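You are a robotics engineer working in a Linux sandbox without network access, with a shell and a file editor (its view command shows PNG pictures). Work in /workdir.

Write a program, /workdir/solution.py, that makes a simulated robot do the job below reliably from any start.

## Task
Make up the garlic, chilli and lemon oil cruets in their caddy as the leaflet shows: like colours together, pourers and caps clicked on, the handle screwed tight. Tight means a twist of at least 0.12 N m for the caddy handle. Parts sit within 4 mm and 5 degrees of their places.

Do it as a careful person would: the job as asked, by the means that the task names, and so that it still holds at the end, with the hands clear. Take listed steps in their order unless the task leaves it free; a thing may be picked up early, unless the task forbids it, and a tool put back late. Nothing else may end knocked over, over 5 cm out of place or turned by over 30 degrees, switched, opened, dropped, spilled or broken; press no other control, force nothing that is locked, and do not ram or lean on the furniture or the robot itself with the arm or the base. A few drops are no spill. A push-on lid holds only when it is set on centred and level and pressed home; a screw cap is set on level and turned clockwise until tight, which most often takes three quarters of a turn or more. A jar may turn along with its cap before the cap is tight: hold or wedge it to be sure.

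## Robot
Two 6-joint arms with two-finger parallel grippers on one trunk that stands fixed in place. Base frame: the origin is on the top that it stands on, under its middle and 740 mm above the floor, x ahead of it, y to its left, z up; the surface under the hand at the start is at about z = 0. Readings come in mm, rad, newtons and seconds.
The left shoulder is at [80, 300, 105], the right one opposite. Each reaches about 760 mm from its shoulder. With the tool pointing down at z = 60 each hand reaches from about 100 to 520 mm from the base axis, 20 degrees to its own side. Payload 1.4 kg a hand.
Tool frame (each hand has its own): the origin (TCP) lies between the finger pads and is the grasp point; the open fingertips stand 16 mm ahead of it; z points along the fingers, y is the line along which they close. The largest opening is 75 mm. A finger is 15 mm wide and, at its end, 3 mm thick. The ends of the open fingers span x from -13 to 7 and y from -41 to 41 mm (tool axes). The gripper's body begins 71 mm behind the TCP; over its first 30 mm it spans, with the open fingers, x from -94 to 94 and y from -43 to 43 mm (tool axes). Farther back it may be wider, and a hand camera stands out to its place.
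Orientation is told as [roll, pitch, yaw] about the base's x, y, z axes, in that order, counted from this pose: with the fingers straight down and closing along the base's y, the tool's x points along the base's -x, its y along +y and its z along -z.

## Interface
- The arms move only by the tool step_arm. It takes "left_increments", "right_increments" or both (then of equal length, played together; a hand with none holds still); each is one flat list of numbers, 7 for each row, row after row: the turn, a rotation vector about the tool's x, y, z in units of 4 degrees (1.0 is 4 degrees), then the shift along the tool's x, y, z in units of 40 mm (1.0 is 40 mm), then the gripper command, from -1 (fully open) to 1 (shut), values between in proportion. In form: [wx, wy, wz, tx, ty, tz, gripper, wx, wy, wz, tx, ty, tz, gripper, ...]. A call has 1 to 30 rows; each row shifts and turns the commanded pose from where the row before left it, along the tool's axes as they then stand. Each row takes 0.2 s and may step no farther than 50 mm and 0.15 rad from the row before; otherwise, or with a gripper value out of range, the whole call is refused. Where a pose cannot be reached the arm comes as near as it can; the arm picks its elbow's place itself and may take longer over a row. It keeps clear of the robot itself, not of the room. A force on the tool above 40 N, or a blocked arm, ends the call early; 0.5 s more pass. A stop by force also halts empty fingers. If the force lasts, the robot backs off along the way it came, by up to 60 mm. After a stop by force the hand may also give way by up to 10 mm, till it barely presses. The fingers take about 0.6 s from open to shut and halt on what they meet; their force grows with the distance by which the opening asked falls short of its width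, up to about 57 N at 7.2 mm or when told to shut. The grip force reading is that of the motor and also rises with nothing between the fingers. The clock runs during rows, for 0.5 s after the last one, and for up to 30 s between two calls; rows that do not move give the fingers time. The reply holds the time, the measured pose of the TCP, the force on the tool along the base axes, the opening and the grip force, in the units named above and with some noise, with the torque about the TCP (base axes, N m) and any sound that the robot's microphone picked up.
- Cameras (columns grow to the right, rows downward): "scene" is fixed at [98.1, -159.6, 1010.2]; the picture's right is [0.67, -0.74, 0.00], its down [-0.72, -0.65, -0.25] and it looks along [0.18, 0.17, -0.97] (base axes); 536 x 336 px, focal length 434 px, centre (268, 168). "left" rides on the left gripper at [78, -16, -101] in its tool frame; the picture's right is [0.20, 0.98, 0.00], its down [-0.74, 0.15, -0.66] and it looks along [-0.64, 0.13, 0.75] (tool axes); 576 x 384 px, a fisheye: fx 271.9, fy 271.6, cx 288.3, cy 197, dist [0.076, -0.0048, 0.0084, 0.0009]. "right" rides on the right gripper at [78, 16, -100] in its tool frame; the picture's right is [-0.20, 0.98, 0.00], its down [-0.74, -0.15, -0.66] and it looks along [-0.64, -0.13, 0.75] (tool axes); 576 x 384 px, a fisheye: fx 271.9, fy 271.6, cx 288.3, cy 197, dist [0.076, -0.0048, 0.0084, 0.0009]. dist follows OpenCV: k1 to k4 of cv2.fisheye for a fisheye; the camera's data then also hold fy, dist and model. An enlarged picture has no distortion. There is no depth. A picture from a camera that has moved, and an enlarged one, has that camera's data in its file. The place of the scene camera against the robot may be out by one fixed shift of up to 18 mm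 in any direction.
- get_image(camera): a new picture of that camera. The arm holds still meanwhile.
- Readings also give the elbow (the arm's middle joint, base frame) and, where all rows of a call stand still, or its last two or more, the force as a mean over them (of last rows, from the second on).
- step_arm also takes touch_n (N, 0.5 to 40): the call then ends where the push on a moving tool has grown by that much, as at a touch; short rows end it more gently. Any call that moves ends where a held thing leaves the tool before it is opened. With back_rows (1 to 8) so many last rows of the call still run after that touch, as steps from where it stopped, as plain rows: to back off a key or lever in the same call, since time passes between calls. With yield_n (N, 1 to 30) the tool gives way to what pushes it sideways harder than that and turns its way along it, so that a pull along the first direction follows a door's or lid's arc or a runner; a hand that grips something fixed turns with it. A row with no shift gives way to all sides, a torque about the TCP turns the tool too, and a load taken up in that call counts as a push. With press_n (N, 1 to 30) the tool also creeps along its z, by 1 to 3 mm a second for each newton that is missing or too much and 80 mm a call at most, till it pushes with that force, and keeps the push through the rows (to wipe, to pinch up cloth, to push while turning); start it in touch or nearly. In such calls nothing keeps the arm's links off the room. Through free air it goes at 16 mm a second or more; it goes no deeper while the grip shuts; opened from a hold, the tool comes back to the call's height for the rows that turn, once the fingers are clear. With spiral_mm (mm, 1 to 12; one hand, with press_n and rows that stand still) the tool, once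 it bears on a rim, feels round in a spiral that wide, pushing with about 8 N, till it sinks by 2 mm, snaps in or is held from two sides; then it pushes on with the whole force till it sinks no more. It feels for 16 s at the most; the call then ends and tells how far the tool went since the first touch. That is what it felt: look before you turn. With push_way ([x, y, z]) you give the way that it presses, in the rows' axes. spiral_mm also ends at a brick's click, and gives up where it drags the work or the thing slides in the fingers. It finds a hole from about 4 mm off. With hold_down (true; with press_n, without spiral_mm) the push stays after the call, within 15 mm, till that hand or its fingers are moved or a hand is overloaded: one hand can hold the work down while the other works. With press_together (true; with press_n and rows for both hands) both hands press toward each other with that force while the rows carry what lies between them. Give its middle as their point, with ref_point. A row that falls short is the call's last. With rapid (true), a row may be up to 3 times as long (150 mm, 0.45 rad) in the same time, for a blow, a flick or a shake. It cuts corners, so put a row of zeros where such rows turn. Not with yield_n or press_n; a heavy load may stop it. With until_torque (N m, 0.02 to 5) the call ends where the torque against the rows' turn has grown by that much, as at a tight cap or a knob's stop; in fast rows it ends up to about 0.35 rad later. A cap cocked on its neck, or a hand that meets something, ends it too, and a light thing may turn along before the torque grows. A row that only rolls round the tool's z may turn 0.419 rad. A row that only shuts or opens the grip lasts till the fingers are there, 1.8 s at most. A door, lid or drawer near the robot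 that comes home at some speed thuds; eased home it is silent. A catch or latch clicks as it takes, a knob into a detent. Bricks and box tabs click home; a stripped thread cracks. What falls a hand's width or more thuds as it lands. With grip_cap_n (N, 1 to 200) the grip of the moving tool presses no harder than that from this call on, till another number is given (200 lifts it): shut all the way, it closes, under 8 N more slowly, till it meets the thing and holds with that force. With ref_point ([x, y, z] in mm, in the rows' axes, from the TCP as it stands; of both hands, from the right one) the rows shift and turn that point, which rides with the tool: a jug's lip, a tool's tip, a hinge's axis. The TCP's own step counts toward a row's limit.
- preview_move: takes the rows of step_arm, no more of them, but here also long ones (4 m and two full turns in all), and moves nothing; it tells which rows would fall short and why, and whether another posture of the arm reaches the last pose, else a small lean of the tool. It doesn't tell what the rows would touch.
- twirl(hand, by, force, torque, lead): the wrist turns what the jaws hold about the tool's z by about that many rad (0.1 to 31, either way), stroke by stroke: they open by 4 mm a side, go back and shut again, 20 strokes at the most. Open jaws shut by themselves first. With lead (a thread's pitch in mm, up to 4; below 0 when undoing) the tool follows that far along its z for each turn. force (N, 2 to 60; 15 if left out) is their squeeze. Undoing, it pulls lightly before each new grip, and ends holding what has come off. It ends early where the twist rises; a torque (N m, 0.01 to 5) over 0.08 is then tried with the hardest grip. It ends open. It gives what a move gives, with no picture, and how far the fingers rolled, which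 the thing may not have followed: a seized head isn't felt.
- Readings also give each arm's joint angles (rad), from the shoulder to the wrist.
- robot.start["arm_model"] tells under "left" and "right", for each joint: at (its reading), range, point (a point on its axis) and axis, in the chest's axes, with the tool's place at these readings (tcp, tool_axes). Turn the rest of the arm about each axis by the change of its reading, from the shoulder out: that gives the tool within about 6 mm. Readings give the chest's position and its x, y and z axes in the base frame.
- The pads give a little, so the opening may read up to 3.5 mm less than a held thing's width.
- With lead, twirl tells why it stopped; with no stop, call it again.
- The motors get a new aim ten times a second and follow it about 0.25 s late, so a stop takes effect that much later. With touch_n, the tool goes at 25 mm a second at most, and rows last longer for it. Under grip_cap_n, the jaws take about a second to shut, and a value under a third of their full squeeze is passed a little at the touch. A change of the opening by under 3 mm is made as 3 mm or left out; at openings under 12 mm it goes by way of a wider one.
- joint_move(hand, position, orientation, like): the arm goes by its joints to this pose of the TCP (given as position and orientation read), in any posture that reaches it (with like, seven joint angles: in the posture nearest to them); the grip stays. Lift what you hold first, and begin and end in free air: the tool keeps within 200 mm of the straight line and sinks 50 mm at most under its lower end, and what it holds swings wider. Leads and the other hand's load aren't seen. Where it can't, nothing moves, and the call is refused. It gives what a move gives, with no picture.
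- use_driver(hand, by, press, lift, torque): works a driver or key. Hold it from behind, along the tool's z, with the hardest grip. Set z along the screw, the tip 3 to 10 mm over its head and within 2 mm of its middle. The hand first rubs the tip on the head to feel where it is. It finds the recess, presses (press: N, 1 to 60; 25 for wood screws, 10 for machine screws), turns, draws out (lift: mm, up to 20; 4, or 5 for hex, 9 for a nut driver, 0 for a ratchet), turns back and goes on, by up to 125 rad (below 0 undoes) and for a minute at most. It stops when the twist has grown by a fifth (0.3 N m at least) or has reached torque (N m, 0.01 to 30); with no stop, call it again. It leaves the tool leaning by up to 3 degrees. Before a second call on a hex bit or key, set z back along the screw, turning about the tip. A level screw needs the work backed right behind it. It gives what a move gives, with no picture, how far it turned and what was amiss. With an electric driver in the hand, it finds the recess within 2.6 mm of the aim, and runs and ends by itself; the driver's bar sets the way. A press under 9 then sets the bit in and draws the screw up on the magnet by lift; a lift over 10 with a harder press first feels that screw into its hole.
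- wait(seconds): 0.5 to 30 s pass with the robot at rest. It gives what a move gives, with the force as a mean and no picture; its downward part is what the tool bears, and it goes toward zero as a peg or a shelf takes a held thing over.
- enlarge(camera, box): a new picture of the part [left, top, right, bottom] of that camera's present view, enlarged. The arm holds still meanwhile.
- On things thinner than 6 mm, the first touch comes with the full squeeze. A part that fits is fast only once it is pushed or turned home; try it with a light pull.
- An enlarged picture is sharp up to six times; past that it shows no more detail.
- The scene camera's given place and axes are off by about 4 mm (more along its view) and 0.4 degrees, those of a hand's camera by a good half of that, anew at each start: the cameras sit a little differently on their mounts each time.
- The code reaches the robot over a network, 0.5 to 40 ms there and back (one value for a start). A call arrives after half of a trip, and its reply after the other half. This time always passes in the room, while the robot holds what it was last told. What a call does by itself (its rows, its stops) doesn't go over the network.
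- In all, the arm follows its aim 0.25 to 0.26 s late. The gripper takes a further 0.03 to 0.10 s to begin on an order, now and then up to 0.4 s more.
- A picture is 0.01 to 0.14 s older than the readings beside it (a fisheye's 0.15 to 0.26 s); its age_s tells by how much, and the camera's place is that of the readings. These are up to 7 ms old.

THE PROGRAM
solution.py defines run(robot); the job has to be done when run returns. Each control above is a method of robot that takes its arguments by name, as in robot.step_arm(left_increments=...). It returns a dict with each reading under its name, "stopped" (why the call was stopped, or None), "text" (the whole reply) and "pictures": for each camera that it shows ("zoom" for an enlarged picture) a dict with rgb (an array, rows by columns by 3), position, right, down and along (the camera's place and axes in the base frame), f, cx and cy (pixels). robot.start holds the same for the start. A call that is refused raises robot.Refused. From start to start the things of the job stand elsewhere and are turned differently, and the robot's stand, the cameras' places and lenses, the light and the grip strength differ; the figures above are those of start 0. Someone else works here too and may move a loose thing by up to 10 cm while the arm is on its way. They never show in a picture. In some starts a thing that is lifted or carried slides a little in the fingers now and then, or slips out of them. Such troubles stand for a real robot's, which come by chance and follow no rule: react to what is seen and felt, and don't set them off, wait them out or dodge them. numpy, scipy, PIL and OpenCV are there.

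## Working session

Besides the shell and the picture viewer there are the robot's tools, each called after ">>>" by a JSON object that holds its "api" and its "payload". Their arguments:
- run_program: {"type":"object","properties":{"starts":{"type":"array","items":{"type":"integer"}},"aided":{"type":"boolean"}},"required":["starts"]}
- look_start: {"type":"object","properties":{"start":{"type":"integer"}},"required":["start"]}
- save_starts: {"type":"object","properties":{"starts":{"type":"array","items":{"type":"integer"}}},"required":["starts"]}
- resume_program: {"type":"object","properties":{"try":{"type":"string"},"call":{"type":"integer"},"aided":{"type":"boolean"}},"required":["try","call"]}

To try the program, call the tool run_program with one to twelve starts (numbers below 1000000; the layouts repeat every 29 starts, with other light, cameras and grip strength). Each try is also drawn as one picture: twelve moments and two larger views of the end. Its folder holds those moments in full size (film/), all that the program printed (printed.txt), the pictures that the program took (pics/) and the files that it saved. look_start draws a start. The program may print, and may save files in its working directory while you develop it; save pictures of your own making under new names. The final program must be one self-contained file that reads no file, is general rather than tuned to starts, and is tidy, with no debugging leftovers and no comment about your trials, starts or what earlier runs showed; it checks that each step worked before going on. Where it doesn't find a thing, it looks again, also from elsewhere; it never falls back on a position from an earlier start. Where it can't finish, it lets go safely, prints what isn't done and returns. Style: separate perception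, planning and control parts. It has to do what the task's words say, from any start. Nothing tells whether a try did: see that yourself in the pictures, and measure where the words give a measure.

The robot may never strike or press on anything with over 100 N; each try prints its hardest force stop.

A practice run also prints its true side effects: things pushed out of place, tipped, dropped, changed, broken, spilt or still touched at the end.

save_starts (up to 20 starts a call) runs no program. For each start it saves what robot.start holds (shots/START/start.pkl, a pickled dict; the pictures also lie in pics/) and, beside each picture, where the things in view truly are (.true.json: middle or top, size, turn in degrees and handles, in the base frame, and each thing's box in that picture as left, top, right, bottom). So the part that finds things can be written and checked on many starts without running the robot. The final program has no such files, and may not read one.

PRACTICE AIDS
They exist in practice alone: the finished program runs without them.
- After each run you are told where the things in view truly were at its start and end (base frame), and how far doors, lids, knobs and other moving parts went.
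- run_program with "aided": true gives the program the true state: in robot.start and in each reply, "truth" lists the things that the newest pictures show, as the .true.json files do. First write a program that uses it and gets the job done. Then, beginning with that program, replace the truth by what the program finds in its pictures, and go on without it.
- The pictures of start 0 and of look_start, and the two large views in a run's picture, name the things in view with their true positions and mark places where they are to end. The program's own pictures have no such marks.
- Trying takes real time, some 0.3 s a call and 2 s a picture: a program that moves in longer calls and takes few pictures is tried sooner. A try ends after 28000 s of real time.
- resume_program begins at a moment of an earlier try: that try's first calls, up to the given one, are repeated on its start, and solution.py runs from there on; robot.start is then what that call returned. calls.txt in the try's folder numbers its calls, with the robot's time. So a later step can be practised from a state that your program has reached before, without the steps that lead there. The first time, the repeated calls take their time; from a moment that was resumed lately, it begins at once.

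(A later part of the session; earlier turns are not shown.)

```bash
cd /workdir; cat src/a_model.py
```

```text
"""Makes up three oil cruets in their caddy, in the order of the leaflet.

The program has five parts: models of the robot and of the parts, perception,
planning, control, and the job itself. Lengths are in mm, angles in rad, and a
pose is a 4 x 4 matrix in the base frame unless its name says otherwise.
"""
import itertools
import math
from collections import namedtuple

import cv2
import numpy as np
from scipy.spatial import ConvexHull

# ======================================================================
# Models: geometry
# ======================================================================

DEG = math.pi / 180
UP = np.array([0.0, 0.0, 1.0])
TOOL_DOWN = np.diag([-1.0, 1.0, -1.0])


def norm(v):
    return float(np.linalg.norm(v))


def unit(v):
    return v / (np.linalg.norm(v, axis=-1, keepdims=True) + 1e-12)


def ramp(x, low, high):
    return np.clip((x - low) / (high - low), 0, 1)


def wrap(angle):
    return (angle + math.pi) % (2 * math.pi) - math.pi


def level(heading):
    """The level unit vector with this heading."""
    return np.array([math.cos(heading), math.sin(heading), 0.0])


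def heading_of(v):
    return math.atan2(v[1], v[0])


def rot(vector):
    return cv2.Rodrigues(np.array(vector, float))[0]


def rot_vector(matrix):
    skew = (matrix - matrix.T)[[2, 0, 1], [1, 2, 0]] / 2
    cos = (np.trace(matrix) - 1) / 2
    if cos < -0.9:
        return cv2.Rodrigues(np.ascontiguousarray(matrix))[0].ravel()
    return unit(skew) * math.atan2(norm(skew), cos)


def rot_onto(a, b):
    """The least rotation that takes direction a to direction b."""
    axis = np.cross(a, b)
    if norm(axis) < 1e-9:
        axis = np.cross(a, [0.6, 0.8, 0.0])
    return rot(unit(axis) * math.atan2(norm(np.cross(a, b)), np.dot(a, b)))


def pose(position=(0, 0, 0), rotation=None):
    out = np.eye(4)
    out[:3, 3] = position
    if rotation is not None:
        out[:3, :3] = rotation
    return out


def inverse(p):
    return pose(-p[:3, :3].T @ p[:3, 3], p[:3, :3].T)


def apply(p, points):
    return np.asarray(points, float) @ p[:3, :3].T + p[:3, 3]


def shifted(p, shift):
    return pose(p[:3, 3] + shift, p[:3, :3])


def turned(p, vector, about):
    """The pose p turned by a rotation vector about a point."""
    r = rot(vector)
    return pose(about - r @ about, r) @ p


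def motion(twist):
    """The small motion with this shift (first three) and turn (last three)."""
    return pose(twist[:3], rot(twist[3:]))


def twist_of(p):
    return np.r_[p[:3, 3], rot_vector(p[:3, :3])]


def adjoint(p):
    """Takes twists from the frame p to the frame that p is given in."""
    out = np.zeros((6, 6))
    out[:3, :3] = out[3:, 3:] = p[:3, :3]
    out[:3, 3:] = np.cross(p[:3, 3], p[:3, :3].T).T
    return out


def lean_of(p):
    """How far the z axis of a pose is from upright."""
    return math.acos(np.clip(p[2, 2], -1, 1))


def tool_rotation(heading, tilt):
    """Fingers down with the camera behind, then tilted forward to the heading."""
    return rot(UP * heading) @ rot([0, -tilt, 0]) @ TOOL_DOWN


# ======================================================================
# Models: the robot
# ======================================================================

SIDES = ("left", "right")
MOVING_JOINTS = [0, 1, 3, 4, 5, 6]
MAX_OPENING = 75.0
FINGERTIP = 16.0

# The two edges of a finger that its camera sees against the background, from
# the tip back: x, distance outward from the pad's face, z (tool axes).
FINGER_BACK = np.array([(-5.6, 0.3, 16), (-18.6, 0.27, 1.6), (-39.5, 1.7, -21.6),
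                        (-56, 2.84, -39.6)])
FINGER_FRONT = np.array([(5.4, 2.94, 14.9), (5.55, 7.65, -11.9), (5.7, 12.4, -23.7),
                         (5.7, 18.8, -39)])


def other_side(side):
    return SIDES[side == SIDES[0]]


def read_pose(reading, side):
    """The tool's pose as a reading gives it."""
    roll, pitch, yaw = np.eye(3) * reading[side + "_orientation"]
    return pose(reading[side + "_position"], rot(yaw) @ rot(pitch) @ rot(roll) @ TOOL_DOWN)


class Kinematics:
    """An arm as its motors reckon it: a base turn, three pitch joints, a side tilt, a roll."""

    SHOULDER_OUT, UPPER_ARM, FOREARM, WRIST_DROP = 20.0, 264.0, np.array([245.0, 0, 60.0]), 74.0
    WRIST_IN_TOOL = np.array([-44.0, 0.0, -166.3])
    LINK_KG = (1.2, 0.9, 0.6, 1.0)
    STIFFNESS = np.array([80, 80, 80, 10, 10, 10]) * 1000.0

    def __init__(self, start, side):
        model = start["arm_model"][side]
        self.limits = np.array(model["range"])[MOVING_JOINTS]
        self.base = np.array([*model["point"][0][:2], start["chest position"][2]])
        self.hand = math.copysign(1, model["axis"][0][2])

    def chain(self, q):
        """The tool's pose, a point on each joint's axis, and these axes."""
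        frame = rot(UP * self.hand * q[0])
        across = frame[:, 1]
        shoulder = self.base + self.SHOULDER_OUT * frame[:, 0]
        elbow = shoulder + frame @ rot([0, q[1], 0]) @ (self.UPPER_ARM * UP)
        pitch = elbow + frame @ rot([0, q[1] + q[2] - math.pi / 2, 0]) @ self.FOREARM
        frame = frame @ rot([0, q[1] + q[2] + q[3] - math.pi, 0])
        wrist = pitch - self.WRIST_DROP * frame[:, 2]
        side_axis = -self.hand * frame[:, 0]
        frame = rot(side_axis * (q[4] - math.pi / 2)) @ frame
        roll_axis = -self.hand * frame[:, 2]
        frame = rot(roll_axis * q[5]) @ frame @ TOOL_DOWN
        tool = pose(wrist - frame @ self.WRIST_IN_TOOL, frame)
        points = np.array([self.base, shoulder, elbow, pitch, wrist, wrist])
        axes = np.array([self.hand * UP, across, across, across, side_axis, roll_axis])
        return tool, points, axes

    def solve(self, tool):
        """Joint angles for a tool pose, whatever their limits; None beyond the arm's length."""
        wrist = apply(tool, self.WRIST_IN_TOOL) - self.base
        turn = heading_of(wrist)
        m = rot(-UP * turn) @ tool[:3, :3] @ TOOL_DOWN
        pitch = math.atan2(m[0, 2], m[2, 2])
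        out = math.hypot(*wrist[:2]) - self.SHOULDER_OUT + self.WRIST_DROP * math.sin(pitch)
        high = wrist[2] + self.WRIST_DROP * math.cos(pitch)
        span, upper, fore = math.hypot(out, high), self.UPPER_ARM, norm(self.FOREARM)
        bend = (span ** 2 - upper ** 2 - fore ** 2) / (2 * upper * fore)
        if abs(bend) >= 1:
            return None
        bend = math.acos(bend)
        shoulder = math.atan2(out, high) - math.atan2(
            fore * math.sin(bend), upper + fore * math.cos(bend))
        elbow = bend + math.atan2(self.FOREARM[2], self.FOREARM[0])
        return np.array([self.hand * turn, shoulder, elbow, pitch + math.pi - shoulder - elbow,
                         math.pi / 2 + self.hand * math.asin(np.clip(m[1, 2], -1, 1)),
                         -self.hand * math.atan2(m[1, 0], m[1, 1])])

    def joint_twists(self, q):
        """The twist (base frame) that each joint gives the tool, as columns."""
        _, points, axes = self.chain(q)
        return np.vstack([np.cross(points, axes).T, axes.T])

    def aim_for(self, tool, force, point):
        """The pose to command so that the soft arm stands at tool and pushes so at a point."""
        q = self.solve(tool)
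        torques = self.joint_twists(q).T @ np.r_[force, np.cross(point, force)]
        return self.chain(q + torques / self.STIFFNESS)[0]

    def weight_torques(self, q):
        """Roughly what the arm's own weight loads each joint with, in N m."""
        tool, points, axes = self.chain(q)
        middles = [*(points[1:4] + points[2:5]) / 2, apply(tool, [-35, 0, -100])]
        torques = np.zeros(6)
        for middle, kg, joints in zip(middles, self.LINK_KG, (2, 3, 4, 6)):
            arm = middle - points[:joints]
            torques[:joints] += 0.00981 * kg * (
                arm[:, 0] * axes[:joints, 1] - arm[:, 1] * axes[:joints, 0])
        return torques


# ======================================================================
# Models: the parts
# ======================================================================

PLAIN, WHITE, RED, YELLOW, OWN = range(5)
COLOURS = {WHITE: "white", RED: "red", YELLOW: "yellow"}
TRAY_FLOOR, TRAY_RIM = 4.0, 10.0
TRAY_HALF = np.array([115.0, 120.0])
STAND_ROW = 70.0
CADDY_FLOOR = 14.0
RING_SPREAD = 52.0
STUD_TOP = 26.0


class Lathe:
    """A surface of revolution about an upright axis.

    profile: (radius, height) corners, going outward, up, then inward.
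    tint: its colour, one for all faces or one for each.
    creases: the corners that show as an edge even where both faces are seen.
    trust: how much its edges count in a fit.
    """

    def __init__(self, profile, tint=PLAIN, creases=(), trust=1.0, opaque=True, at=(0, 0, 0)):
        self.profile = np.array(profile, float)
        self.tints = np.broadcast_to(tint, len(profile) - 1)
        self.creases, self.trust, self.opaque = creases, trust, opaque
        self.at = np.array(at, float)


def ring_place(colour):
    """The middle of a ring's floor in the caddy's frame."""
    return RING_SPREAD * level(120 * DEG * (colour - WHITE)) + CADDY_FLOOR * UP


RING = [(29, 0), (31.5, 0), (31.5, 15.3), (30.8, 16), (27.5, 16), (26.8, 15.3), (26.8, 0), (29, 0)]
SHAPES = {
    "caddy": [
        Lathe([(0, 2), (88, 2), (88, 12), (86, 14), (0, 14)], trust=0.4),
        Lathe([(0, 14), (3, 14), (3, 25), (2, STUD_TOP), (0, STUD_TOP)]),
        *[Lathe(RING, colour, at=ring_place(colour)) for colour in COLOURS]],
    "cruet": [
        Lathe([(26, 55), (26, 40), (26.2, 40), (26.2, 70), (26, 70), (26, 55)],
              (PLAIN, OWN, OWN, OWN, PLAIN), creases=(2, 3)),
        Lathe([(0, 0), (24, 0), (26, 2), (26, 39), (25.9, 39)], trust=0.3, opaque=False),
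        Lathe([(26, 74), (19, 92), (19, 100), (22, 100), (22, 103), (19, 103), (19, 114),
               (18, 115), (0, 115)], trust=0.3, opaque=False)],
    "infuser": [
        Lathe([(0, 85), (18, 85), (18, 88), (12.5, 88), (12.5, 98), (11.5, 99), (0, 99)],
              OWN, creases=(2, 4)),
        Lathe([(0, 0), (10, 0), *[(14, z) for z in (5, 7.5, 26, 28, 45, 47, 64, 66, 85)], (0, 85)],
              creases=range(3, 10), trust=0.25)],
    "pourer": [
        Lathe([(0, 0), (23.5, 0), (23.5, 29), (21.5, 31), (0, 31)], OWN, creases=(2,)),
        Lathe([(7, 31), (7, 41.7), (4, 41.7), (4, 57), (3, 58), (0, 58)], trust=0.5)],
    "cap": [
        Lathe([(0, 19), (4.5, 19), (4.5, 0), (8, 0), (8, 19.2), (5.2, 22), (0, 22)], OWN)],
    "handle": [
        Lathe([(0, 0), (9, 0), (9, 24), (4, 30), (4, 190), (7, 190), (14, 196), (14, 214),
               (10, 220), (0, 220)], creases=(2,))],
    "infuser stand": [
        Lathe([(0, 0), (20, 0), (20, 21.5), (16, 21.5), (16, 1), (0, 1)], creases=(2,))],
    "handle stand": [
        Lathe([(0, 0), (13, 0), (13, 20), (10, 20), (10, 1), (0, 1)], creases=(2,))],
    "tray": [],
    "ring": [Lathe(RING, OWN)],
}

# The room that each kind of thing takes up, as cylinders: radius, foot, top.
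BULK = {
    "caddy": [(88, 0, 14), (84, 14, 30)],
    "cruet": [(26, 0, 80), (22.5, 80, 115)],
    "infuser": [(14, 0, 85), (18, 85, 88), (12.5, 88, 99)],
    "pourer": [(23.5, 0, 31), (7, 31, 42), (4, 42, 58)],
    "cap": [(8, 0, 22)],
    "handle": [(9, 0, 30), (4, 30, 190), (14, 190, 220)],
    "infuser stand": [(20, 0, 21.5)],
    "handle stand": [(13, 0, 20)],
    "tray": [(0, 0, TRAY_RIM)],
}

# How a part is handled: the width it is gripped by, the lowest that a fingertip
# may come on it, what it sits on and how high on that, how far above its seat it
# comes clear and how far above it the fit gets close, and the hardest push on it.
Handling = namedtuple("Handling", "width lowest support seat clear entry push")
HANDLING = {
    "cruet": Handling(52, 51, "caddy", CADDY_FLOOR, 16, 16, 0),
    "infuser": Handling(25, 89.5, "cruet", 30, 85, 85, 0),
    "pourer": Handling(47, 8, "cruet", 103.7, 26, 14.5, 30),
    "cap": Handling(16, 5, "pourer", 42, 16, 16, 24),
    "handle": Handling(28, 194, "caddy", CADDY_FLOOR, 16, 12, 0),
}

# A part on its side: the height of its foot's middle, and the slope of its axis.
LYING = {"cruet": (26, 0), "infuser": (14, 4 / 85), "pourer": (23.5, 0), "cap": (8, 0),
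         "handle": (9, 5 / 196)}


def height_of(kind):
    return BULK[kind][-1][2]


def width_of(kind):
    return 2 * max(radius for radius, _, _ in BULK[kind])


def lying_pose(kind, middle, heading):
    """A part on its side, its middle over this point of a level top, its top toward the heading."""
    high, slope = LYING[kind]
    foot = middle - level(heading) * height_of(kind) / 2 + UP * high
    return pose(foot, rot(UP * heading) @ rot([0, math.pi / 2 - slope, 0]))
```

```bash
cd /workdir; cat src/b_see.py
```

```text
# ======================================================================
# Perception: pictures
# ======================================================================

WOOD_CHROMA = np.array([0.36, 0.59])


def sample(image, uv):
    """The image's values at these (column, row) places; uv has three axes."""
    uv = uv.astype(np.float32)
    values = cv2.remap(image, uv[..., 0], uv[..., 1], cv2.INTER_LINEAR,
                       borderMode=cv2.BORDER_REPLICATE)
    return values.reshape(*uv.shape[:2], -1)


def chroma(image):
    """Log red over green, log green over blue, and log brightness."""
    log = np.log(image + 6)
    return np.dstack([log[..., 0] - log[..., 1], log[..., 1] - log[..., 2], log[..., 1]])


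def wood_colour(rgb):
    """The chroma of the table top, which fills most of the upper half of a hand's view."""
    values = chroma(rgb[10:190, 20:-20].astype(np.float32)).reshape(-1, 3)
    near = np.linalg.norm(values[:, :2] - WOOD_CHROMA, axis=1) < 0.25
    return np.median(values[near], axis=0) if near.sum() > 2000 else np.r_[WOOD_CHROMA, 4.4]


class Picture:
    """One picture with its lens, and the maps of colour and edge direction drawn from it."""

    def __init__(self, data, wood):
        self.image = cv2.GaussianBlur(data["rgb"].astype(np.float32), (0, 0), 0.7)
        self.size = np.array(data["rgb"].shape[1::-1])
        self.focal = np.array([data["f"], data.get("fy", data["f"])])
        self.centre = np.array([data["cx"], data["cy"]]) - 0.5
        self.fisheye = np.array(data["dist"]) if data.get("model") == "fisheye" else None
        axes = np.array([data["right"], data["down"], data["along"]]).T
        self.given_pose = pose(data["position"], rot(cv2.Rodrigues(axes)[0]))
        self.wood = wood
        self._maps = {}

    def project(self, points):
        """Pixels of points given in the camera's frame."""
        xy, z = points[..., :2], points[..., 2:]
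        if self.fisheye is None:
            return xy / np.maximum(z, 1e-3) * self.focal + self.centre
        radius = np.hypot(xy[..., :1], xy[..., 1:]) + 1e-9
        angle = np.minimum(np.arctan2(radius, z), 1.5)
        bent = angle * np.polyval([*self.fisheye[::-1], 1], angle ** 2)
        return xy * (bent / radius) * self.focal + self.centre

    def pixel_rates(self, points):
        """How the pixel of each point moves with the point: n x 2 x 3."""
        steps = self.project(points[:, None] + 0.05 * np.eye(3)) - self.project(points)[:, None]
        return steps.transpose(0, 2, 1) / 0.05

    def holds(self, uv, margin=3):
        return np.all((uv > margin) & (uv < self.size - 1 - margin), axis=-1)

    def maps(self, blur):
        """Colour classes (plain, white, red, yellow) and edge direction at about this blur."""
        octave = max(0, round(2 * math.log2(blur / 0.7)))
        if octave not in self._maps:
            blur = 0.7 * 2 ** (octave / 2)
            values = chroma(cv2.GaussianBlur(self.image, (0, 0), 0.6 * blur))
            values -= (self.wood - np.r_[WOOD_CHROMA, 0]).astype(np.float32)
            a, b, light = cv2.split(values)
            tints = np.dstack([np.zeros_like(a),
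                               ramp(np.hypot(a, b), 0.52, 0.32) * ramp(light, -0.7, 0.9),
                               ramp(a - 1.3 * b, 0.12, 0.35), ramp(b - 2 * a, 0.15, 0.45)])
            values = cv2.GaussianBlur(values * np.float32([1, 0.7, 0.6]), (0, 0), 0.5 * blur)
            dx, dy = (cv2.Sobel(values, -1, *order) * (blur / 8) for order in ((1, 0), (0, 1)))
            xx, xy, yy = (cv2.GaussianBlur((p * q).sum(axis=2), (0, 0), 0.6 * blur)
                          for p, q in ((dx, dx), (dx, dy), (dy, dy)))
            ways = np.dstack([xx - yy, 2 * xy]) / (xx + yy + 0.025 ** 2)[..., None]
            self._maps[octave] = tints, ways
        return self._maps[octave]


# ======================================================================
# Perception: the outline that a thing should show
# ======================================================================

# Points on edges in a thing's frame, with the edge's direction, the way out of
# the thing (zero at a crease), the colour inside and the weight of each.
Outline = namedtuple("Outline", "points along outward tints trust")


def subset(outline, chosen):
    return Outline(*(field[chosen] for field in outline))


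def joined(outlines):
    return Outline(*(np.concatenate(fields) for fields in zip(*outlines)))


def lathe_outline(lathe, eye, spacing):
    """The rims and sides of a lathe as seen from eye, hidden or not."""
    eye = eye - lathe.at
    reach, bearing = math.hypot(*eye[:2]) + 1e-9, heading_of(eye)
    corners = lathe.profile
    runs = np.diff(corners, axis=0)
    normals = unit(runs[:, ::-1] * [1, -1])
    rows = [np.zeros((0, 9))]

    def add(angles, place, along, outward, tints):
        columns = np.broadcast_arrays(angles, *place, *along, *outward, tints)
        rows.append(np.column_stack(columns))

    for i in range(1, len(corners) - 1):
        radius, height = corners[i]
        count = max(12, int(2 * math.pi * radius / spacing))
        angles = np.arange(count) * 2 * math.pi / count
        before, after = (n[0] * (reach * np.cos(angles) - radius) + n[1] * (eye[2] - height) > 0
                         for n in normals[i - 1:i + 1])
        tints = np.where(before, lathe.tints[i - 1], lathe.tints[i])
        if runs[i - 1] @ normals[i] > 0:
            rim = before != after
            add(angles[rim], corners[i], (1, 0, 0), normals[i - 1] + normals[i], tints[rim])
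        if i in lathe.creases:
            add(angles[before & after], corners[i], (1, 0, 0), (0, 0), tints[before & after])
    for corner, run, normal, tint in zip(corners, runs, normals, lathe.tints):
        if normal[0] < 0.2 or norm(run) < 2.5:
            continue
        cos = (corner[0] - normal[1] * (eye[2] - corner[1]) / normal[0]) / reach
        if abs(cos) < 1:
            count = max(1, int(norm(run) / spacing))
            places = corner + (np.arange(count)[:, None] + 0.5) / count * run
            for angle in (-math.acos(cos), math.acos(cos)):
                add(angle, places.T, (0, *unit(run)), normal, tint)
    angle, radius, height, a_round, a_out, a_up, o_out, o_up, tints = np.vstack(rows).T
    out = np.column_stack([np.cos(angle + bearing), np.sin(angle + bearing), 0 * angle])

    def vectors(outward, upward):
        return out * outward[:, None] + UP * upward[:, None]

    return Outline(vectors(radius, height) + lathe.at,
                   vectors(a_out, a_up) + np.cross(UP, out) * a_round[:, None],
                   vectors(o_out, o_up), tints.astype(int), np.full(len(angle), lathe.trust))


def lathe_hides(lathe, eye, points, skin):
    """Which of the points lie behind the lathe by more than skin, seen from eye."""
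    rays = points - eye
    far = np.linalg.norm(rays, axis=1)[:, None]
    (x, y, z), (dx, dy, dz) = eye - lathe.at, (rays / far).T[:, :, None]
    (r0, z0), (r1, z1) = lathe.profile[:-1].T, lathe.profile[1:].T
    flat = z0 == z1
    slope = (r1 - r0) / np.where(flat, 1, z1 - z0)
    wide = r0 + slope * (z - z0)
    a = dx ** 2 + dy ** 2 - (slope * dz) ** 2 + 1e-12
    b = x * dx + y * dy - wide * slope * dz
    square = b ** 2 - a * (x ** 2 + y ** 2 - wide ** 2)
    t = (z0 - z) / (dz + 1e-12)
    across = np.hypot(x + t * dx, y + t * dy)
    hit = flat & (t > 0) & (t < far - skin) & ((across - r0) * (across - r1) < 0)
    for sign in (-1, 1):
        t = (sign * np.sqrt(np.abs(square)) - b) / a
        hit |= ((square > 0) & (t > 0) & (t < far - skin)
                & ((z + t * dz - z0) * (z + t * dz - z1) < 0))
    return hit.any(axis=1)


def block_hides(planes, eye, points, swell):
    """Which points lie behind a convex block, given by its faces and swollen by so much."""
    start = planes[:, :3] @ eye + planes[:, 3] - swell
    rate = (points - eye) @ planes[:, :3].T
    t = -start / (rate + 1e-12)
    enter = np.where(rate < 0, t, 0).max(axis=1)
    return enter < np.minimum(np.where(rate >= 0, t, 1).min(axis=1), 1)


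FINGER_BLOCK = ConvexHull(np.vstack([
    FINGER_BACK, FINGER_FRONT,
    [(5.6, 0, 16), (5.6, 0, -60), (5.6, 27, -60), (-75, 0, -60), (-75, 20, -60)]])).equations
PALM_BLOCK = ConvexHull(list(itertools.product((-90, 12), (-64, 64), (-59, -82)))).equations


def gripper_hides(opening, eye, points, swell=0.6):
    """Which points the gripper hides from its own camera; all in the tool's frame."""
    hidden = block_hides(PALM_BLOCK, eye, points, swell)
    for mirror in ([1, 1, 1], [1, -1, 1]):
        shift = np.array([0, opening / 2, 0])
        hidden |= block_hides(FINGER_BLOCK, eye * mirror - shift, points * mirror - shift, swell)
    return hidden


def straight_outline(a, b, outward, spacing, trust=1.0):
    """The outline of a straight edge from a to b."""
    count = int(norm(b - a) / spacing) + 1
    return Outline(a + (np.arange(count)[:, None] + 0.5) / count * (b - a),
                   np.tile(unit(b - a), (count, 1)), np.tile(outward, (count, 1)),
                   np.full(count, PLAIN), np.full(count, trust))


def finger_outline(opening):
    """The outline of both fingers in the tool's frame."""
    pieces = []
    for edge, outward in ((FINGER_BACK, (-1, -1, 1)), (FINGER_FRONT, (0, 1, 0))):
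        for mirror in np.array([(1, 1, 1), (1, -1, 1)]):
            corners = (edge + [0, opening / 2, 0]) * mirror
            pieces += [straight_outline(a, b, outward * mirror, 1.5)
                       for a, b in zip(corners[:-1], corners[1:])]
    return joined(pieces)


def tray_outline():
    """The straight parts of the outer edge of the tray's rim."""
    pieces = []
    for outward in map(level, np.arange(4) * math.pi / 2):
        middle = outward * [*TRAY_HALF - 0.3, 0] + UP * (TRAY_RIM - 1.2)
        half = np.cross(UP, outward) * [*TRAY_HALF - 16, 0]
        pieces.append(straight_outline(middle - half, middle + half, outward, 4, 0.03))
    return joined(pieces)


def own_outline(kind, colour, eye, spacing):
    """The outline that a thing shows to an eye in its frame, with nothing else in the way."""
    if kind == "tray":
        return tray_outline()
    outline = joined([lathe_outline(lathe, eye, spacing) for lathe in SHAPES[kind] if lathe.trust])
    outline.tints[outline.tints == OWN] = colour
    return subset(outline, ~thing_hides(kind, eye, outline.points, 1.5))


def thing_hides(kind, eye, points, skin):
    hidden = np.zeros(len(points), bool)
    for lathe in SHAPES[kind]:
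        if lathe.opaque:
            hidden |= lathe_hides(lathe, eye, points, skin)
    return hidden


# ======================================================================
# Perception: matching an outline to a picture
# ======================================================================

# A thing's pose in the camera's frame, what the picture tells about a twist of
# that pose (information matrix and vector), how well its edges and colours
# matched, and the square of how many sigmas it lies from where it was expected.
Fit = namedtuple("Fit", "pose information pull matched tinted surprise")
INDEPENDENT_EDGES = 24


def edge_pixels(picture, seen_pose, outline):
    """Pixels of an outline, its outward normals there, and the pixels' rates of motion."""
    points = apply(seen_pose, outline.points)
    rates = picture.pixel_rates(points) @ seen_pose[:3, :3]
    along, outward = (np.einsum("nij,nj->ni", rates, v) for v in (outline.along, outline.outward))
    normals = unit(along[:, ::-1] * [1, -1])
    normals[(normals * outward).sum(axis=1) < 0] *= -1
    return picture.project(points), normals, rates


def pixels_per_mm(picture, seen_pose, outline):
    middle = apply(seen_pose, outline.points.mean(axis=0))
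    return norm(picture.pixel_rates(middle[None])) / math.sqrt(2)


def shift_scores(picture, seen_pose, outline, shifts, step):
    """How well the outline's edges and colours match after each shift (camera frame)."""
    scale = pixels_per_mm(picture, seen_pose, outline)
    tints, ways = picture.maps(max(1.0, 0.55 * step * scale))
    _, normals, _ = edge_pixels(picture, seen_pose, outline)
    uv = picture.project(apply(seen_pose, outline.points) + shifts[:, None])
    weights = outline.trust * picture.holds(uv)
    doubled = np.column_stack([normals[:, 0] ** 2 - normals[:, 1] ** 2, 2 * normals.prod(axis=1)])
    edges = ((sample(ways, uv) * doubled).sum(axis=2) * weights).sum(axis=1) / outline.trust.sum()
    tinted = np.flatnonzero(outline.tints)
    if len(tinted) < 4:
        return edges
    inset = normals[tinted] * max(1.5, 1.7 * scale) * outline.outward[tinted].any(axis=1)[:, None]
    inside, outside = (sample(tints, uv[:, tinted] + way)[:, np.arange(len(tinted)),
                                                          outline.tints[tinted]]
                       for way in (-inset, 2 * inset))
    colour = ((inside - 0.4 * outside) * weights[:, tinted]).mean(axis=1)
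    return 0.6 * edges + 0.5 * colour


def edge_candidates(picture, uv, normals, outline, reach, inset):
    """Edges along each normal: their distances, their merits, and the colour inside them."""
    offsets = np.arange(-reach - inset, reach + inset + 0.1, 0.5)
    places = uv[:, None] + offsets[:, None] * normals[:, None]
    beside = (normals[:, ::-1] * [1, -1])[:, None]
    values = sum(sample(picture.image, places + k * beside) for k in (-1.2, 0, 1.2)) / 3
    tint = sample(picture.maps(0.7)[0], places)[np.arange(len(uv)), :, outline.tints]
    pad = int(2 * inset)
    slope = np.linalg.norm(values[:, 2:] - values[:, :-2], axis=2)
    low, mid, high = (slope[:, pad - 1 + k:len(offsets) - pad - 1 + k] for k in (-1, 0, 1))
    distances = offsets[pad:-pad] + 0.25 * np.clip(
        (low - high) / (low - 2 * mid + high - 1e-9), -2, 2)
    merits = ((mid >= low) & (mid > high)) * mid ** 2 / (mid ** 2 + 7.0 ** 2)
    inside, outside = tint[:, :-2 * pad], tint[:, 2 * pad:]
    vivid = ((outline.tints > WHITE) & outline.outward.any(axis=1))[:, None]
    merits *= np.where(vivid, (0.15 + 0.85 * inside) * (1 - 0.6 * outside), 1)
    return distances, merits, inside


def fit_outline(picture, seen_pose, outline, spread, start, slack_mm):
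    """Draws an outline onto the picture's edges.

    spread is the covariance of a twist of seen_pose. The search begins at the
    pose start and looks slack_mm to either side of each edge. A seventh unknown
    takes up a swelling or shrinking of the whole outline by blur or glare.
    """
    scale = pixels_per_mm(picture, start, outline)
    fine = max(0.55, 0.22 * scale)
    prior = np.zeros((7, 7))
    prior[:6, :6] = np.linalg.inv(spread + np.diag([1e-4] * 3 + [1e-8] * 3))
    prior[6, 6] = 1 / (0.25 ** 2 + (0.05 * scale) ** 2)
    worth = outline.trust * min(1, INDEPENDENT_EDGES / outline.trust.sum()) / fine ** 2
    state = np.r_[twist_of(inverse(seen_pose) @ start), 0.0]
    for stage in (1.0, 0.6, 0.3):
        reach = math.ceil(max(3 * fine, stage * slack_mm * scale))
        uv, normals, rates = edge_pixels(picture, seen_pose @ motion(state[:6]), outline)
        distances, merits, inside = edge_candidates(
            picture, uv, normals, outline, reach, max(2, round(0.8 * scale)))
        push = np.einsum("ni,nij->nj", normals, rates)
        jacobian = np.column_stack([push, np.cross(outline.points, push),
                                    outline.outward.any(axis=1)])
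        origin, rows = np.r_[state[:6], 0.0], np.arange(len(uv))
        for width in np.geomspace(max(0.6 * reach, fine), max(0.25 * reach, fine), 6):
            misses = distances - (jacobian @ (state - origin))[:, None]
            weights = merits / (1 + (misses / width) ** 2) ** 2
            best = weights.argmax(axis=1)
            weights = weights[rows, best] * worth
            information = jacobian.T @ (jacobian * weights[:, None])
            pull = jacobian.T @ (weights * distances[rows, best]) + information @ origin
            state = np.linalg.solve(information + prior, pull)
    near = np.exp(-0.5 * (misses[rows, best] / (1.3 * fine)) ** 2)
    matched = np.average(near * ramp(merits[rows, best], 0.03, 0.3), weights=outline.trust)
    tinted = [inside[rows, best][outline.tints == colour].mean() / (0.5 if colour == WHITE else 1)
              for colour in COLOURS if (outline.tints == colour).sum() >= 6]
    swell = information[:6, 6] / (information[6, 6] + prior[6, 6])
    return Fit(seen_pose @ motion(state[:6]),
               information[:6, :6] - np.outer(swell, information[6, :6]),
               pull[:6] - swell * pull[6], matched, min(tinted, default=1.0),
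               state[:6] @ prior[:6, :6] @ state[:6])


def best_start(picture, seen_pose, outline, spread):
    """The shift of seen_pose, within its spread, that matches best; and how coarse that was."""
    middle = outline.points.mean(axis=0)
    carry = seen_pose[:3, :3] @ adjoint(pose(-middle))[:3]
    variances, axes = np.linalg.eigh(carry @ spread @ carry.T)
    sigmas = np.sqrt(np.maximum(variances, 1e-6))
    scale = pixels_per_mm(picture, seen_pose, outline)
    rates = picture.pixel_rates(apply(seen_pose, outline.points[::4])) @ axes
    seen_sigmas = sigmas * np.sqrt((rates ** 2).sum(axis=1).mean(axis=0)) / scale
    if seen_sigmas.max() < 0.6:
        return seen_pose, 1.8
    step = max(0.8, 1 / scale)
    while np.prod(2 * np.round(3 * seen_sigmas / step) + 1) > 2500:
        step *= 1.2
    counts = np.round(3 * seen_sigmas / step).astype(int)
    grid = np.array(list(itertools.product(
        *(np.arange(-n, n + 1) * step / sigma for n, sigma in zip(counts, seen_sigmas)))))
    shifts = (grid * sigmas) @ axes.T
    sparse = subset(outline, slice(None, None, 1 + len(outline.points) // 150))
    scores = shift_scores(picture, seen_pose, sparse, shifts, step) - 0.01 * (grid ** 2).sum(axis=1)
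    return shifted(seen_pose, shifts[scores.argmax()]), 1.5 + step
```

```bash
cd /workdir; cat src/c_belief.py src/d_eyes.py
```

```text
# ======================================================================
# Perception: what is believed about the arms and the parts
# ======================================================================

class Frame:
    """An uncertain pose in the frame of its parent, or of the base if it has none."""

    size = 6

    def __init__(self, parent=None, local=None):
        self.parent, self.local = parent, np.eye(4) if local is None else local
        self.span = None

    @property
    def pose(self):
        return self.local if self.parent is None else self.parent.pose @ self.local

    @property
    def root(self):
        return self if self.parent is None else self.parent.root

    def own_rates(self):
        return adjoint(self.pose)

    def correct(self, errors):
        self.local = self.local @ motion(errors)


class Tool(Frame):
    """Where a tool truly is.

    Each joint is off its reading by an offset, a share of its angle, a sag under
    the arm's weight, and a drift that changes as the arm moves.
    """

    size = 24
    SIGMAS = DEG * np.array([2, 2, 2, 2, 2, 2,
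                             0.7, 0.7, 0.7, 0.7, 0.7, 0.7,
                             0, 0.25, 0.9, 0.9, 0.9, 0.9,
                             0.15, 0.2, 0.25, 0.3, 0.3, 0.3])
    DRIFT_ANGLE = 1.0
    REST = np.array([0, 0.2, 1.5, 1.2, math.pi / 2, 0])

    def __init__(self, start, side):
        super().__init__()
        self.side, self.kinematics = side, Kinematics(start, side)
        self.errors = np.zeros(self.size)
        self.opening = start[side + "_width"]
        self.set_reading(read_pose(start, side))
        self.lens = Picture(start["pictures"][side], None)
        self.camera = Frame(self, inverse(self.reading) @ self.lens.given_pose)

    def error_terms(self, q):
        return np.hstack([np.eye(6), np.diag(q - self.REST),
                          np.diag(self.kinematics.weight_torques(q)), np.eye(6)])

    def set_reading(self, reading):
        self.reading, self.read_joints = reading, self.kinematics.solve(reading)
        self.terms = self.error_terms(self.read_joints)
        self.correct(0)

    def correct(self, errors):
        self.errors = self.errors + errors
        self.joints = self.read_joints + self.terms @ self.errors
        self.local = self.kinematics.chain(self.joints)[0]

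    def own_rates(self):
        return self.kinematics.joint_twists(self.joints) @ self.terms

    def joints_to_read(self, joints, rounds=3):
        """What the joints read when they truly stand at these angles."""
        read = joints - (self.joints - self.read_joints)
        for _ in range(rounds):
            read = joints - self.error_terms(read) @ self.errors
        return read

    def pose_to_read(self, tool):
        """What the tool reads when it truly has this pose."""
        joints = self.kinematics.solve(tool)
        return None if joints is None else self.kinematics.chain(self.joints_to_read(joints))[0]


class Part(Frame):
    """A thing on the table. It is known from its first sight on, and found while it is not lost."""

    def __init__(self, kind, colour=PLAIN):
        super().__init__()
        self.kind, self.colour = kind, colour
        self.name = f"{COLOURS.get(colour, '')} {kind}".strip()
        self.known = self.found = self.seated = False

    @property
    def middle(self):
        return apply(self.pose, UP * height_of(self.kind) / 2)

    @property
    def held(self):
        return isinstance(self.parent, Tool)

    @property
    def upright(self):
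        return lean_of(self.pose) < 25 * DEG


class Belief:
    """A Kalman filter over the errors of both arms, their cameras and all parts."""

    MOUNT_SIGMAS = np.array([2, 2, 3, 0.25 * DEG, 0.25 * DEG, 0.25 * DEG])

    def __init__(self, start):
        self.tools = {side: Tool(start, side) for side in SIDES}
        self.parts = {(kind, colour): Part(kind, colour) for colour in COLOURS
                      for kind in ("cruet", "infuser", "pourer", "cap", "infuser stand")}
        self.parts.update({(kind, PLAIN): Part(kind)
                           for kind in ("caddy", "handle", "handle stand", "tray")})
        self.caddy, self.tray = self.part("caddy"), self.part("tray")
        self.frames = [*self.tools.values(), *(tool.camera for tool in self.tools.values()),
                       *self.parts.values()]
        self.size = 0
        for frame in self.frames:
            frame.span = slice(self.size, self.size + frame.size)
            self.size += frame.size
        self.covariance = np.zeros((self.size, self.size))
        for tool in self.tools.values():
            self.covariance[tool.span, tool.span] = np.diag(tool.SIGMAS ** 2)
            self.covariance[tool.camera.span, tool.camera.span] = np.diag(self.MOUNT_SIGMAS ** 2)

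    def part(self, kind, colour=PLAIN):
        return self.parts.get((kind, colour)) or self.parts.get((kind, PLAIN))

    def found_parts(self):
        return [part for part in self.parts.values()
                if part.found and getattr(part.root, "found", True)]

    def held_by(self, tool):
        return next((part for part in self.parts.values() if part.parent is tool), None)

    def seat_of(self, part):
        """What a part belongs on, and the pose it belongs in, in that thing's frame."""
        handling = HANDLING[part.kind]
        place = ring_place(part.colour) if part.kind == "cruet" else UP * handling.seat
        return self.part(handling.support, part.colour), pose(place)

    def seat_pose(self, part):
        support, local = self.seat_of(part)
        return support.pose @ local

    def floor_heights(self, points):
        """The height of the top that a loose thing would rest on at each point."""
        heights = np.zeros(len(points))
        if self.tray.known:
            local = apply(inverse(self.tray.pose), points)
            heights[np.all(np.abs(local[:, :2]) < TRAY_HALF, axis=1)] = TRAY_FLOOR
        return heights

    def rates(self, frame):
        """The twist (base frame) that each error of the belief gives a frame."""
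        if frame is None:
            return np.zeros((6, self.size))
        rates = self.rates(frame.parent)
        rates[:, frame.span] += frame.own_rates()
        return rates

    def relation(self, frame, to):
        """A frame's pose in another, and the twist (own frame) that each error gives it there."""
        local = frame.pose if to is None else inverse(to.pose) @ frame.pose
        return local, adjoint(inverse(frame.pose)) @ (self.rates(frame) - self.rates(to))

    def spread(self, rates):
        return rates @ self.covariance @ rates.T

    def learn(self, rates, information, pull):
        """Takes in a measurement of the twist that these rates give."""
        shared = self.covariance @ rates.T
        gain = shared @ np.linalg.inv(np.eye(len(pull)) + information @ rates @ shared)
        self.covariance -= gain @ information @ shared.T
        self.covariance = (self.covariance + self.covariance.T) / 2
        errors = gain @ pull
        for frame in self.frames:
            frame.correct(errors[frame.span])

    def take_reading(self, side, reading):
        tool = self.tools[side]
        before = tool.read_joints
        tool.set_reading(reading)
        self.let_drift(tool, np.abs(tool.read_joints - before).sum())

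    def let_drift(self, tool, angle):
        """The arm's drift changes as it does over so much motion of its joints."""
        keep = math.exp(-angle / tool.DRIFT_ANGLE)
        drift = slice(tool.span.stop - 6, tool.span.stop)
        self.covariance[drift] *= keep
        self.covariance[:, drift] *= keep
        self.covariance[drift, drift] += np.diag(tool.SIGMAS[-6:] ** 2) * (1 - keep ** 2)
        tool.correct(np.r_[np.zeros(18), (keep - 1) * tool.errors[-6:]])

    def put(self, part, parent, local):
        """Forgets where a part was, and takes it to be just here."""
        part.parent, part.local = parent, local
        self.covariance[part.span] = 0
        self.covariance[:, part.span] = 0

    def loosen(self, frame, shift, turn, about=None):
        """Adds doubt (mm, degrees) along the axes of the pose about, or else its own."""
        carry = np.eye(6) if about is None else adjoint(inverse(frame.pose) @ about)
        sigmas = np.r_[np.ones(3) * shift, np.ones(3) * turn * DEG]
        self.covariance[frame.span, frame.span] += carry @ np.diag(sigmas ** 2) @ carry.T

    def attach(self, part, parent):
        """From now on the part moves with this parent."""
        local, rates = self.relation(part, parent)
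        change = np.eye(self.size)
        change[part.span] = rates
        self.covariance = change @ self.covariance @ change.T
        part.parent, part.local = parent, local

    def require(self, part, to, wanted, shift, turn, axes=None):
        """Takes in that the part has the wanted pose in the frame to, give or take so much."""
        local, rates = self.relation(part, to)
        carry = np.eye(6) if axes is None else adjoint(inverse(axes) @ local)
        sigmas = np.r_[np.ones(3) * shift, np.ones(3) * turn * DEG]
        information = carry.T @ np.diag(sigmas ** -2.0) @ carry
        self.learn(rates, information, information @ twist_of(inverse(local) @ wanted))

    def grasp(self, part, tool):
        """The fingers have closed on the part: it lies midway between them and goes with them."""
        pinch = tool.pose @ pose(UP * 8)
        self.loosen(part, (0.3, 3, 0.3), (2, 0.7, 2), pinch)
        self.attach(part, tool)
        axis = part.local[:3, 2]
        nearest = part.local[:3, 3] + axis * (axis @ (UP * 8 - part.local[:3, 3]))
        squared = rot_vector(rot_onto(axis, unit(axis * [1, 0, 1])))
        wanted = shifted(turned(part.local, squared, nearest), nearest * [0, -1, 0])
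        self.require(part, tool, wanted, (1e3, 0.25, 1e3), (0.7, 1e3, 0.7), pose(nearest))
        self.let_drift(tool, 0.3)

    def place_tray(self):
        """Places the pourers' tray by the row of stands at its back."""
        row = np.array([self.part("infuser", colour).middle for colour in COLOURS])
        pourers = np.mean([self.part("pourer", colour).middle for colour in COLOURS], axis=0)
        back = np.cross(np.linalg.svd(row - row.mean(axis=0))[2][0], UP)
        heading = heading_of(back * (back @ (row.mean(axis=0) - pourers)))
        middle = row.mean(axis=0) * [1, 1, 0] - STAND_ROW * level(heading)
        anchor = self.part("infuser", RED)
        self.put(self.tray, anchor, inverse(anchor.pose) @ pose(middle, rot(UP * heading)))
        self.attach(self.tray, None)
        self.loosen(self.tray, (1.5, 1.5, 0), (0, 0, 0.7))
        self.tray.known = self.tray.found = True


# ======================================================================
# Perception: following and finding the parts in pictures
# ======================================================================

SEEN, HIDDEN, MISSING = "seen", "hidden", "missing"
WORK_AREA = np.array([(90.0, -640.0), (480.0, 560.0)])
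SCAN_STEP = 3.0


class View:
    """A picture of a hand's camera, held against the belief."""

    def __init__(self, belief, tool, picture):
        self.belief, self.tool, self.picture = belief, tool, picture

    # ---- what should be in sight

    def in_sight(self, points, skip=None):
        """Which points (camera frame) are in the picture and behind no thing but skip."""
        camera = self.tool.camera
        clear = self.picture.holds(self.picture.project(points)) & (points[:, 2] > 10)
        clear[clear] = ~gripper_hides(self.tool.opening, camera.local[:3, 3],
                                      apply(camera.local, points[clear]))
        rays, camera_pose = unit(points), camera.pose
        for other in self.belief.found_parts():
            if other is skip or other.kind == "tray":
                continue
            middle = apply(inverse(camera_pose), other.middle)
            size = math.hypot(height_of(other.kind), width_of(other.kind)) / 2
            near = clear & (middle @ middle - (rays @ middle) ** 2 < size ** 2)
            if near.any():
                into = inverse(other.pose) @ camera_pose
                clear[near] = ~thing_hides(other.kind, into[:3, 3], apply(into, points[near]), 0.3)
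        return clear

    def outline(self, part, seen_pose):
        """The part's outline that is in sight, and what share of the whole that is."""
        eye = inverse(seen_pose)[:3, 3]
        spacing = np.clip(3 * norm(eye) / self.picture.focal[0],
                          *np.array([0.04, 0.15]) * width_of(part.kind))
        whole = own_outline(part.kind, part.colour, eye, spacing)
        outline = subset(whole, self.in_sight(apply(seen_pose, whole.points), part))
        return outline, outline.trust.sum() / whole.trust.sum()

    # ---- following

    def fit(self, part, search=True):
        """A fit of the part near where it is believed, with its rates and its share in sight."""
        seen_pose, rates = self.belief.relation(part, self.tool.camera)
        spread = self.belief.spread(rates)
        outline, share = self.outline(part, seen_pose)
        if share < 0.15 or len(outline.points) < 14:
            return None, rates, share
        start, slack = seen_pose, SCAN_STEP + 2
        if search:
            start, slack = best_start(self.picture, seen_pose, outline, spread)
        for _ in range(3):
            fit = fit_outline(self.picture, seen_pose, outline, spread, start, slack)
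            moved = apply(fit.pose, outline.points) - apply(seen_pose, outline.points)
            if np.abs(moved).max() < 1.5 or slack < 1.6:
                break
            start, slack = fit.pose, 1.5
            outline, share = self.outline(part, start)
            if share < 0.15 or len(outline.points) < 14:
                return None, rates, share
        return fit, rates, share

    @staticmethod
    def convinces(fit, matched=0.5):
        return fit is not None and fit.matched > matched and fit.surprise < 25

    def follow(self, part):
        """Corrects the belief by the part's look; tells whether it was seen, hidden or missing."""
        fit, rates, share = self.fit(part)
        if fit is None:
            return HIDDEN
        if not self.convinces(fit, 0.72) and part.kind != "tray":
            before = self.belief.covariance.copy()
            self.doubt(part)
            wider, rates, _ = self.fit(part)
            if self.convinces(wider) and (wider.matched > fit.matched + 0.1
                                          or not self.convinces(fit)):
                fit = wider
            else:
                self.belief.covariance = before
        if not self.convinces(fit):
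            return MISSING if share > 0.4 else HIDDEN
        self.belief.learn(rates, fit.information, fit.pull)
        return SEEN

    def doubt(self, part):
        """Allows that the part has been nudged, or has slid in the fingers."""
        if part.held:
            pinch = self.belief.tools[part.parent.side].pose @ pose(UP * 8)
            self.belief.loosen(part, (4, 0.2, 4), (0.5, 6, 0.5), pinch)
        elif part.parent is not None:
            self.belief.loosen(part, (1.5, 1.5, 3), (2, 2, 0))
        elif part.kind in ("infuser", "handle") and part.upright:
            self.belief.loosen(part, (4, 4, 0.5), (3, 3, 0))
        else:
            self.belief.loosen(part, (5, 5, 0.5), (0.5, 0.5, 4), pose(part.middle))

    def follow_fingers(self):
        """Corrects the camera's mount by the look of the fingers."""
        seen_pose, rates = self.belief.relation(self.tool, self.tool.camera)
        spread, outline = self.belief.spread(rates), finger_outline(self.tool.opening)
        fit = fit_outline(self.picture, seen_pose, outline, spread,
                          *best_start(self.picture, seen_pose, outline, spread))
        if self.convinces(fit, 0.7):
            self.belief.learn(rates, fit.information, fit.pull)
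            return True
        return False

    # ---- finding

    def spots(self, around, radius):
        """A grid of points of the table within radius of a place."""
        low = np.maximum(around[:2] - radius, WORK_AREA[0] - 60)
        high = np.minimum(around[:2] + radius, WORK_AREA[1] + [0, 60])
        x, y = np.meshgrid(*(np.arange(a, b, SCAN_STEP) for a, b in zip(low, high)))
        spots = np.column_stack([x.ravel(), y.ravel(), np.zeros(x.size)])
        return spots[np.hypot(*(spots - around)[:, :2].T) < radius]

    def promising(self, kind, colour, rest, spots):
        """Which shifts of the pose rest put a thing's coloured piece on its colour."""
        lathe, to_camera = SHAPES[kind][0], inverse(self.tool.camera.pose)
        radius, height = 0.85 * lathe.profile[:, 0].max(), np.median(lathe.profile[:, 1])
        probes = np.array([radius * level(k * math.pi / 4) + UP * height for k in range(8)])
        points = apply(to_camera @ rest, probes) + (spots @ to_camera[:3, :3].T)[:, None]
        uv = self.picture.project(points)
        inside = (self.picture.holds(uv) & (points[..., 2] > 10)).sum(axis=1) >= 5
        if colour == PLAIN or not inside.any():
            return inside
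        tints = self.picture.maps(1.4)[0]
        values = np.concatenate([sample(tints, chunk)[..., colour]
                                 for chunk in np.array_split(uv[inside], 1 + len(uv) // 30000)])
        inside[inside] = np.sort(values, axis=1)[:, -4:].mean(axis=1) > 0.4
        return inside

    def scan(self, kind, colour, rest, spots):
        """The best few matches of a thing in the pose rest, shifted to each spot: (score, pose)."""
        spots = spots[self.promising(kind, colour, rest, spots)]
        to_camera, scores = inverse(self.tool.camera.pose), np.zeros(len(spots))
        tiles = np.floor(spots[:, :2] / 60) @ [1000, 1]
        for tile in np.unique(tiles):
            chosen = tiles == tile
            middle = spots[chosen].mean(axis=0)
            seen_pose = to_camera @ shifted(rest, middle)
            outline = own_outline(kind, colour, inverse(seen_pose)[:3, 3], 2.5)
            outline = subset(outline, slice(None, None, 1 + len(outline.points) // 70))
            scores[chosen] = shift_scores(self.picture, seen_pose, outline,
                                          (spots[chosen] - middle) @ to_camera[:3, :3].T, SCAN_STEP)
        best = []
        while len(best) < 4 and len(scores) and scores.max() > 0.2:
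            spot = spots[scores.argmax()]
            best.append((scores.max(), shifted(rest, spot)))
            scores[np.linalg.norm(spots - spot, axis=1) < 12] = 0
        return best

    def caddy_guesses(self, spots):
        """Poses of the caddy: a vivid ring is found first, then the turn about that ring."""
        to_camera, guesses = inverse(self.tool.camera.pose), []
        nudges = np.array(list(itertools.product((-3, 0, 3), (-3, 0, 3), (0,))))
        for colour in (RED, YELLOW):
            for _, ring in self.scan("ring", colour, pose(UP * CADDY_FLOOR), spots)[:2]:
                for turn in np.arange(0, 360, 6) * DEG:
                    guess = ring @ pose(rotation=rot(UP * turn)) @ pose(-ring_place(colour))
                    seen_pose = to_camera @ guess
                    outline = joined([lathe_outline(lathe, inverse(seen_pose)[:3, 3], 8)
                                      for lathe in SHAPES["caddy"][2:]])
                    scores = shift_scores(self.picture, seen_pose, outline,
                                          nudges @ to_camera[:3, :3].T, 5)
                    guesses.append((scores.max(), shifted(guess, nudges[scores.argmax()])))
        return guesses

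    def guesses(self, part, spots, lying):
        """Likely poses of a part that rests on one of the spots, best first."""
        if part.kind == "caddy":
            guesses = self.caddy_guesses(spots)
        elif lying:
            guesses = [guess for heading in np.arange(0, 360, 30 if part.kind == "cap" else 15) * DEG
                       for guess in self.scan(part.kind, part.colour,
                                              lying_pose(part.kind, np.zeros(3), heading), spots)]
        else:
            guesses = self.scan(part.kind, part.colour, pose(), spots)
        guesses.sort(key=lambda guess: -guess[0])
        return [guess for _, guess in guesses if self.has_room(part, guess)][:5]

    def has_room(self, part, guess):
        """Whether a part could be there without running into a thing that has been found."""
        middle = apply(guess, UP * height_of(part.kind) / 2)
        return all(norm((other.middle - middle)[:2]) > (width_of(part.kind) + width_of(other.kind)) / 2 - 6
                   for other in self.belief.found_parts()
                   if other.parent is None and other.kind in ("caddy", *HANDLING) and other.upright)

    def suppose(self, part, guess, floor_doubt):
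        """Takes a part to rest about in this pose."""
        self.belief.put(part, None, guess)
        rests_on = pose([*part.middle[:2], 0])
        turn = 20 if part.kind == "caddy" or not part.upright else 0
        self.belief.loosen(part, (60, 60, floor_doubt), (0.2, 0.2, turn), rests_on)

    def find(self, part, around, radius, lying=False):
        """Looks for a part within radius of a place; tells whether it is found now."""
        spots, floor_doubt = self.spots(around, radius), 0.3
        if part.kind != "caddy":
            spots[:, 2] = TRAY_FLOOR
            if part.known or lying:
                spots[:, 2], floor_doubt = TRAY_FLOOR / 2, 2.0
        before = part.parent, part.local, self.belief.covariance.copy()
        results = []
        for guess in self.guesses(part, spots, lying):
            self.suppose(part, guess, floor_doubt)
            fit, _, share = self.fit(part, search=False)
            if self.convinces(fit, 0.63) and fit.tinted > 0.35 and share > 0.5:
                results.append((fit.matched * min(1, fit.tinted + 0.3) * share ** 0.25, guess))
        if not results:
            part.parent, part.local, self.belief.covariance = before
            return False
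        self.suppose(part, max(results, key=lambda result: result[0])[1], floor_doubt)
        fit, rates, _ = self.fit(part, search=False)
        self.belief.learn(rates, fit.information, fit.pull)
        part.found = True
        return True
```

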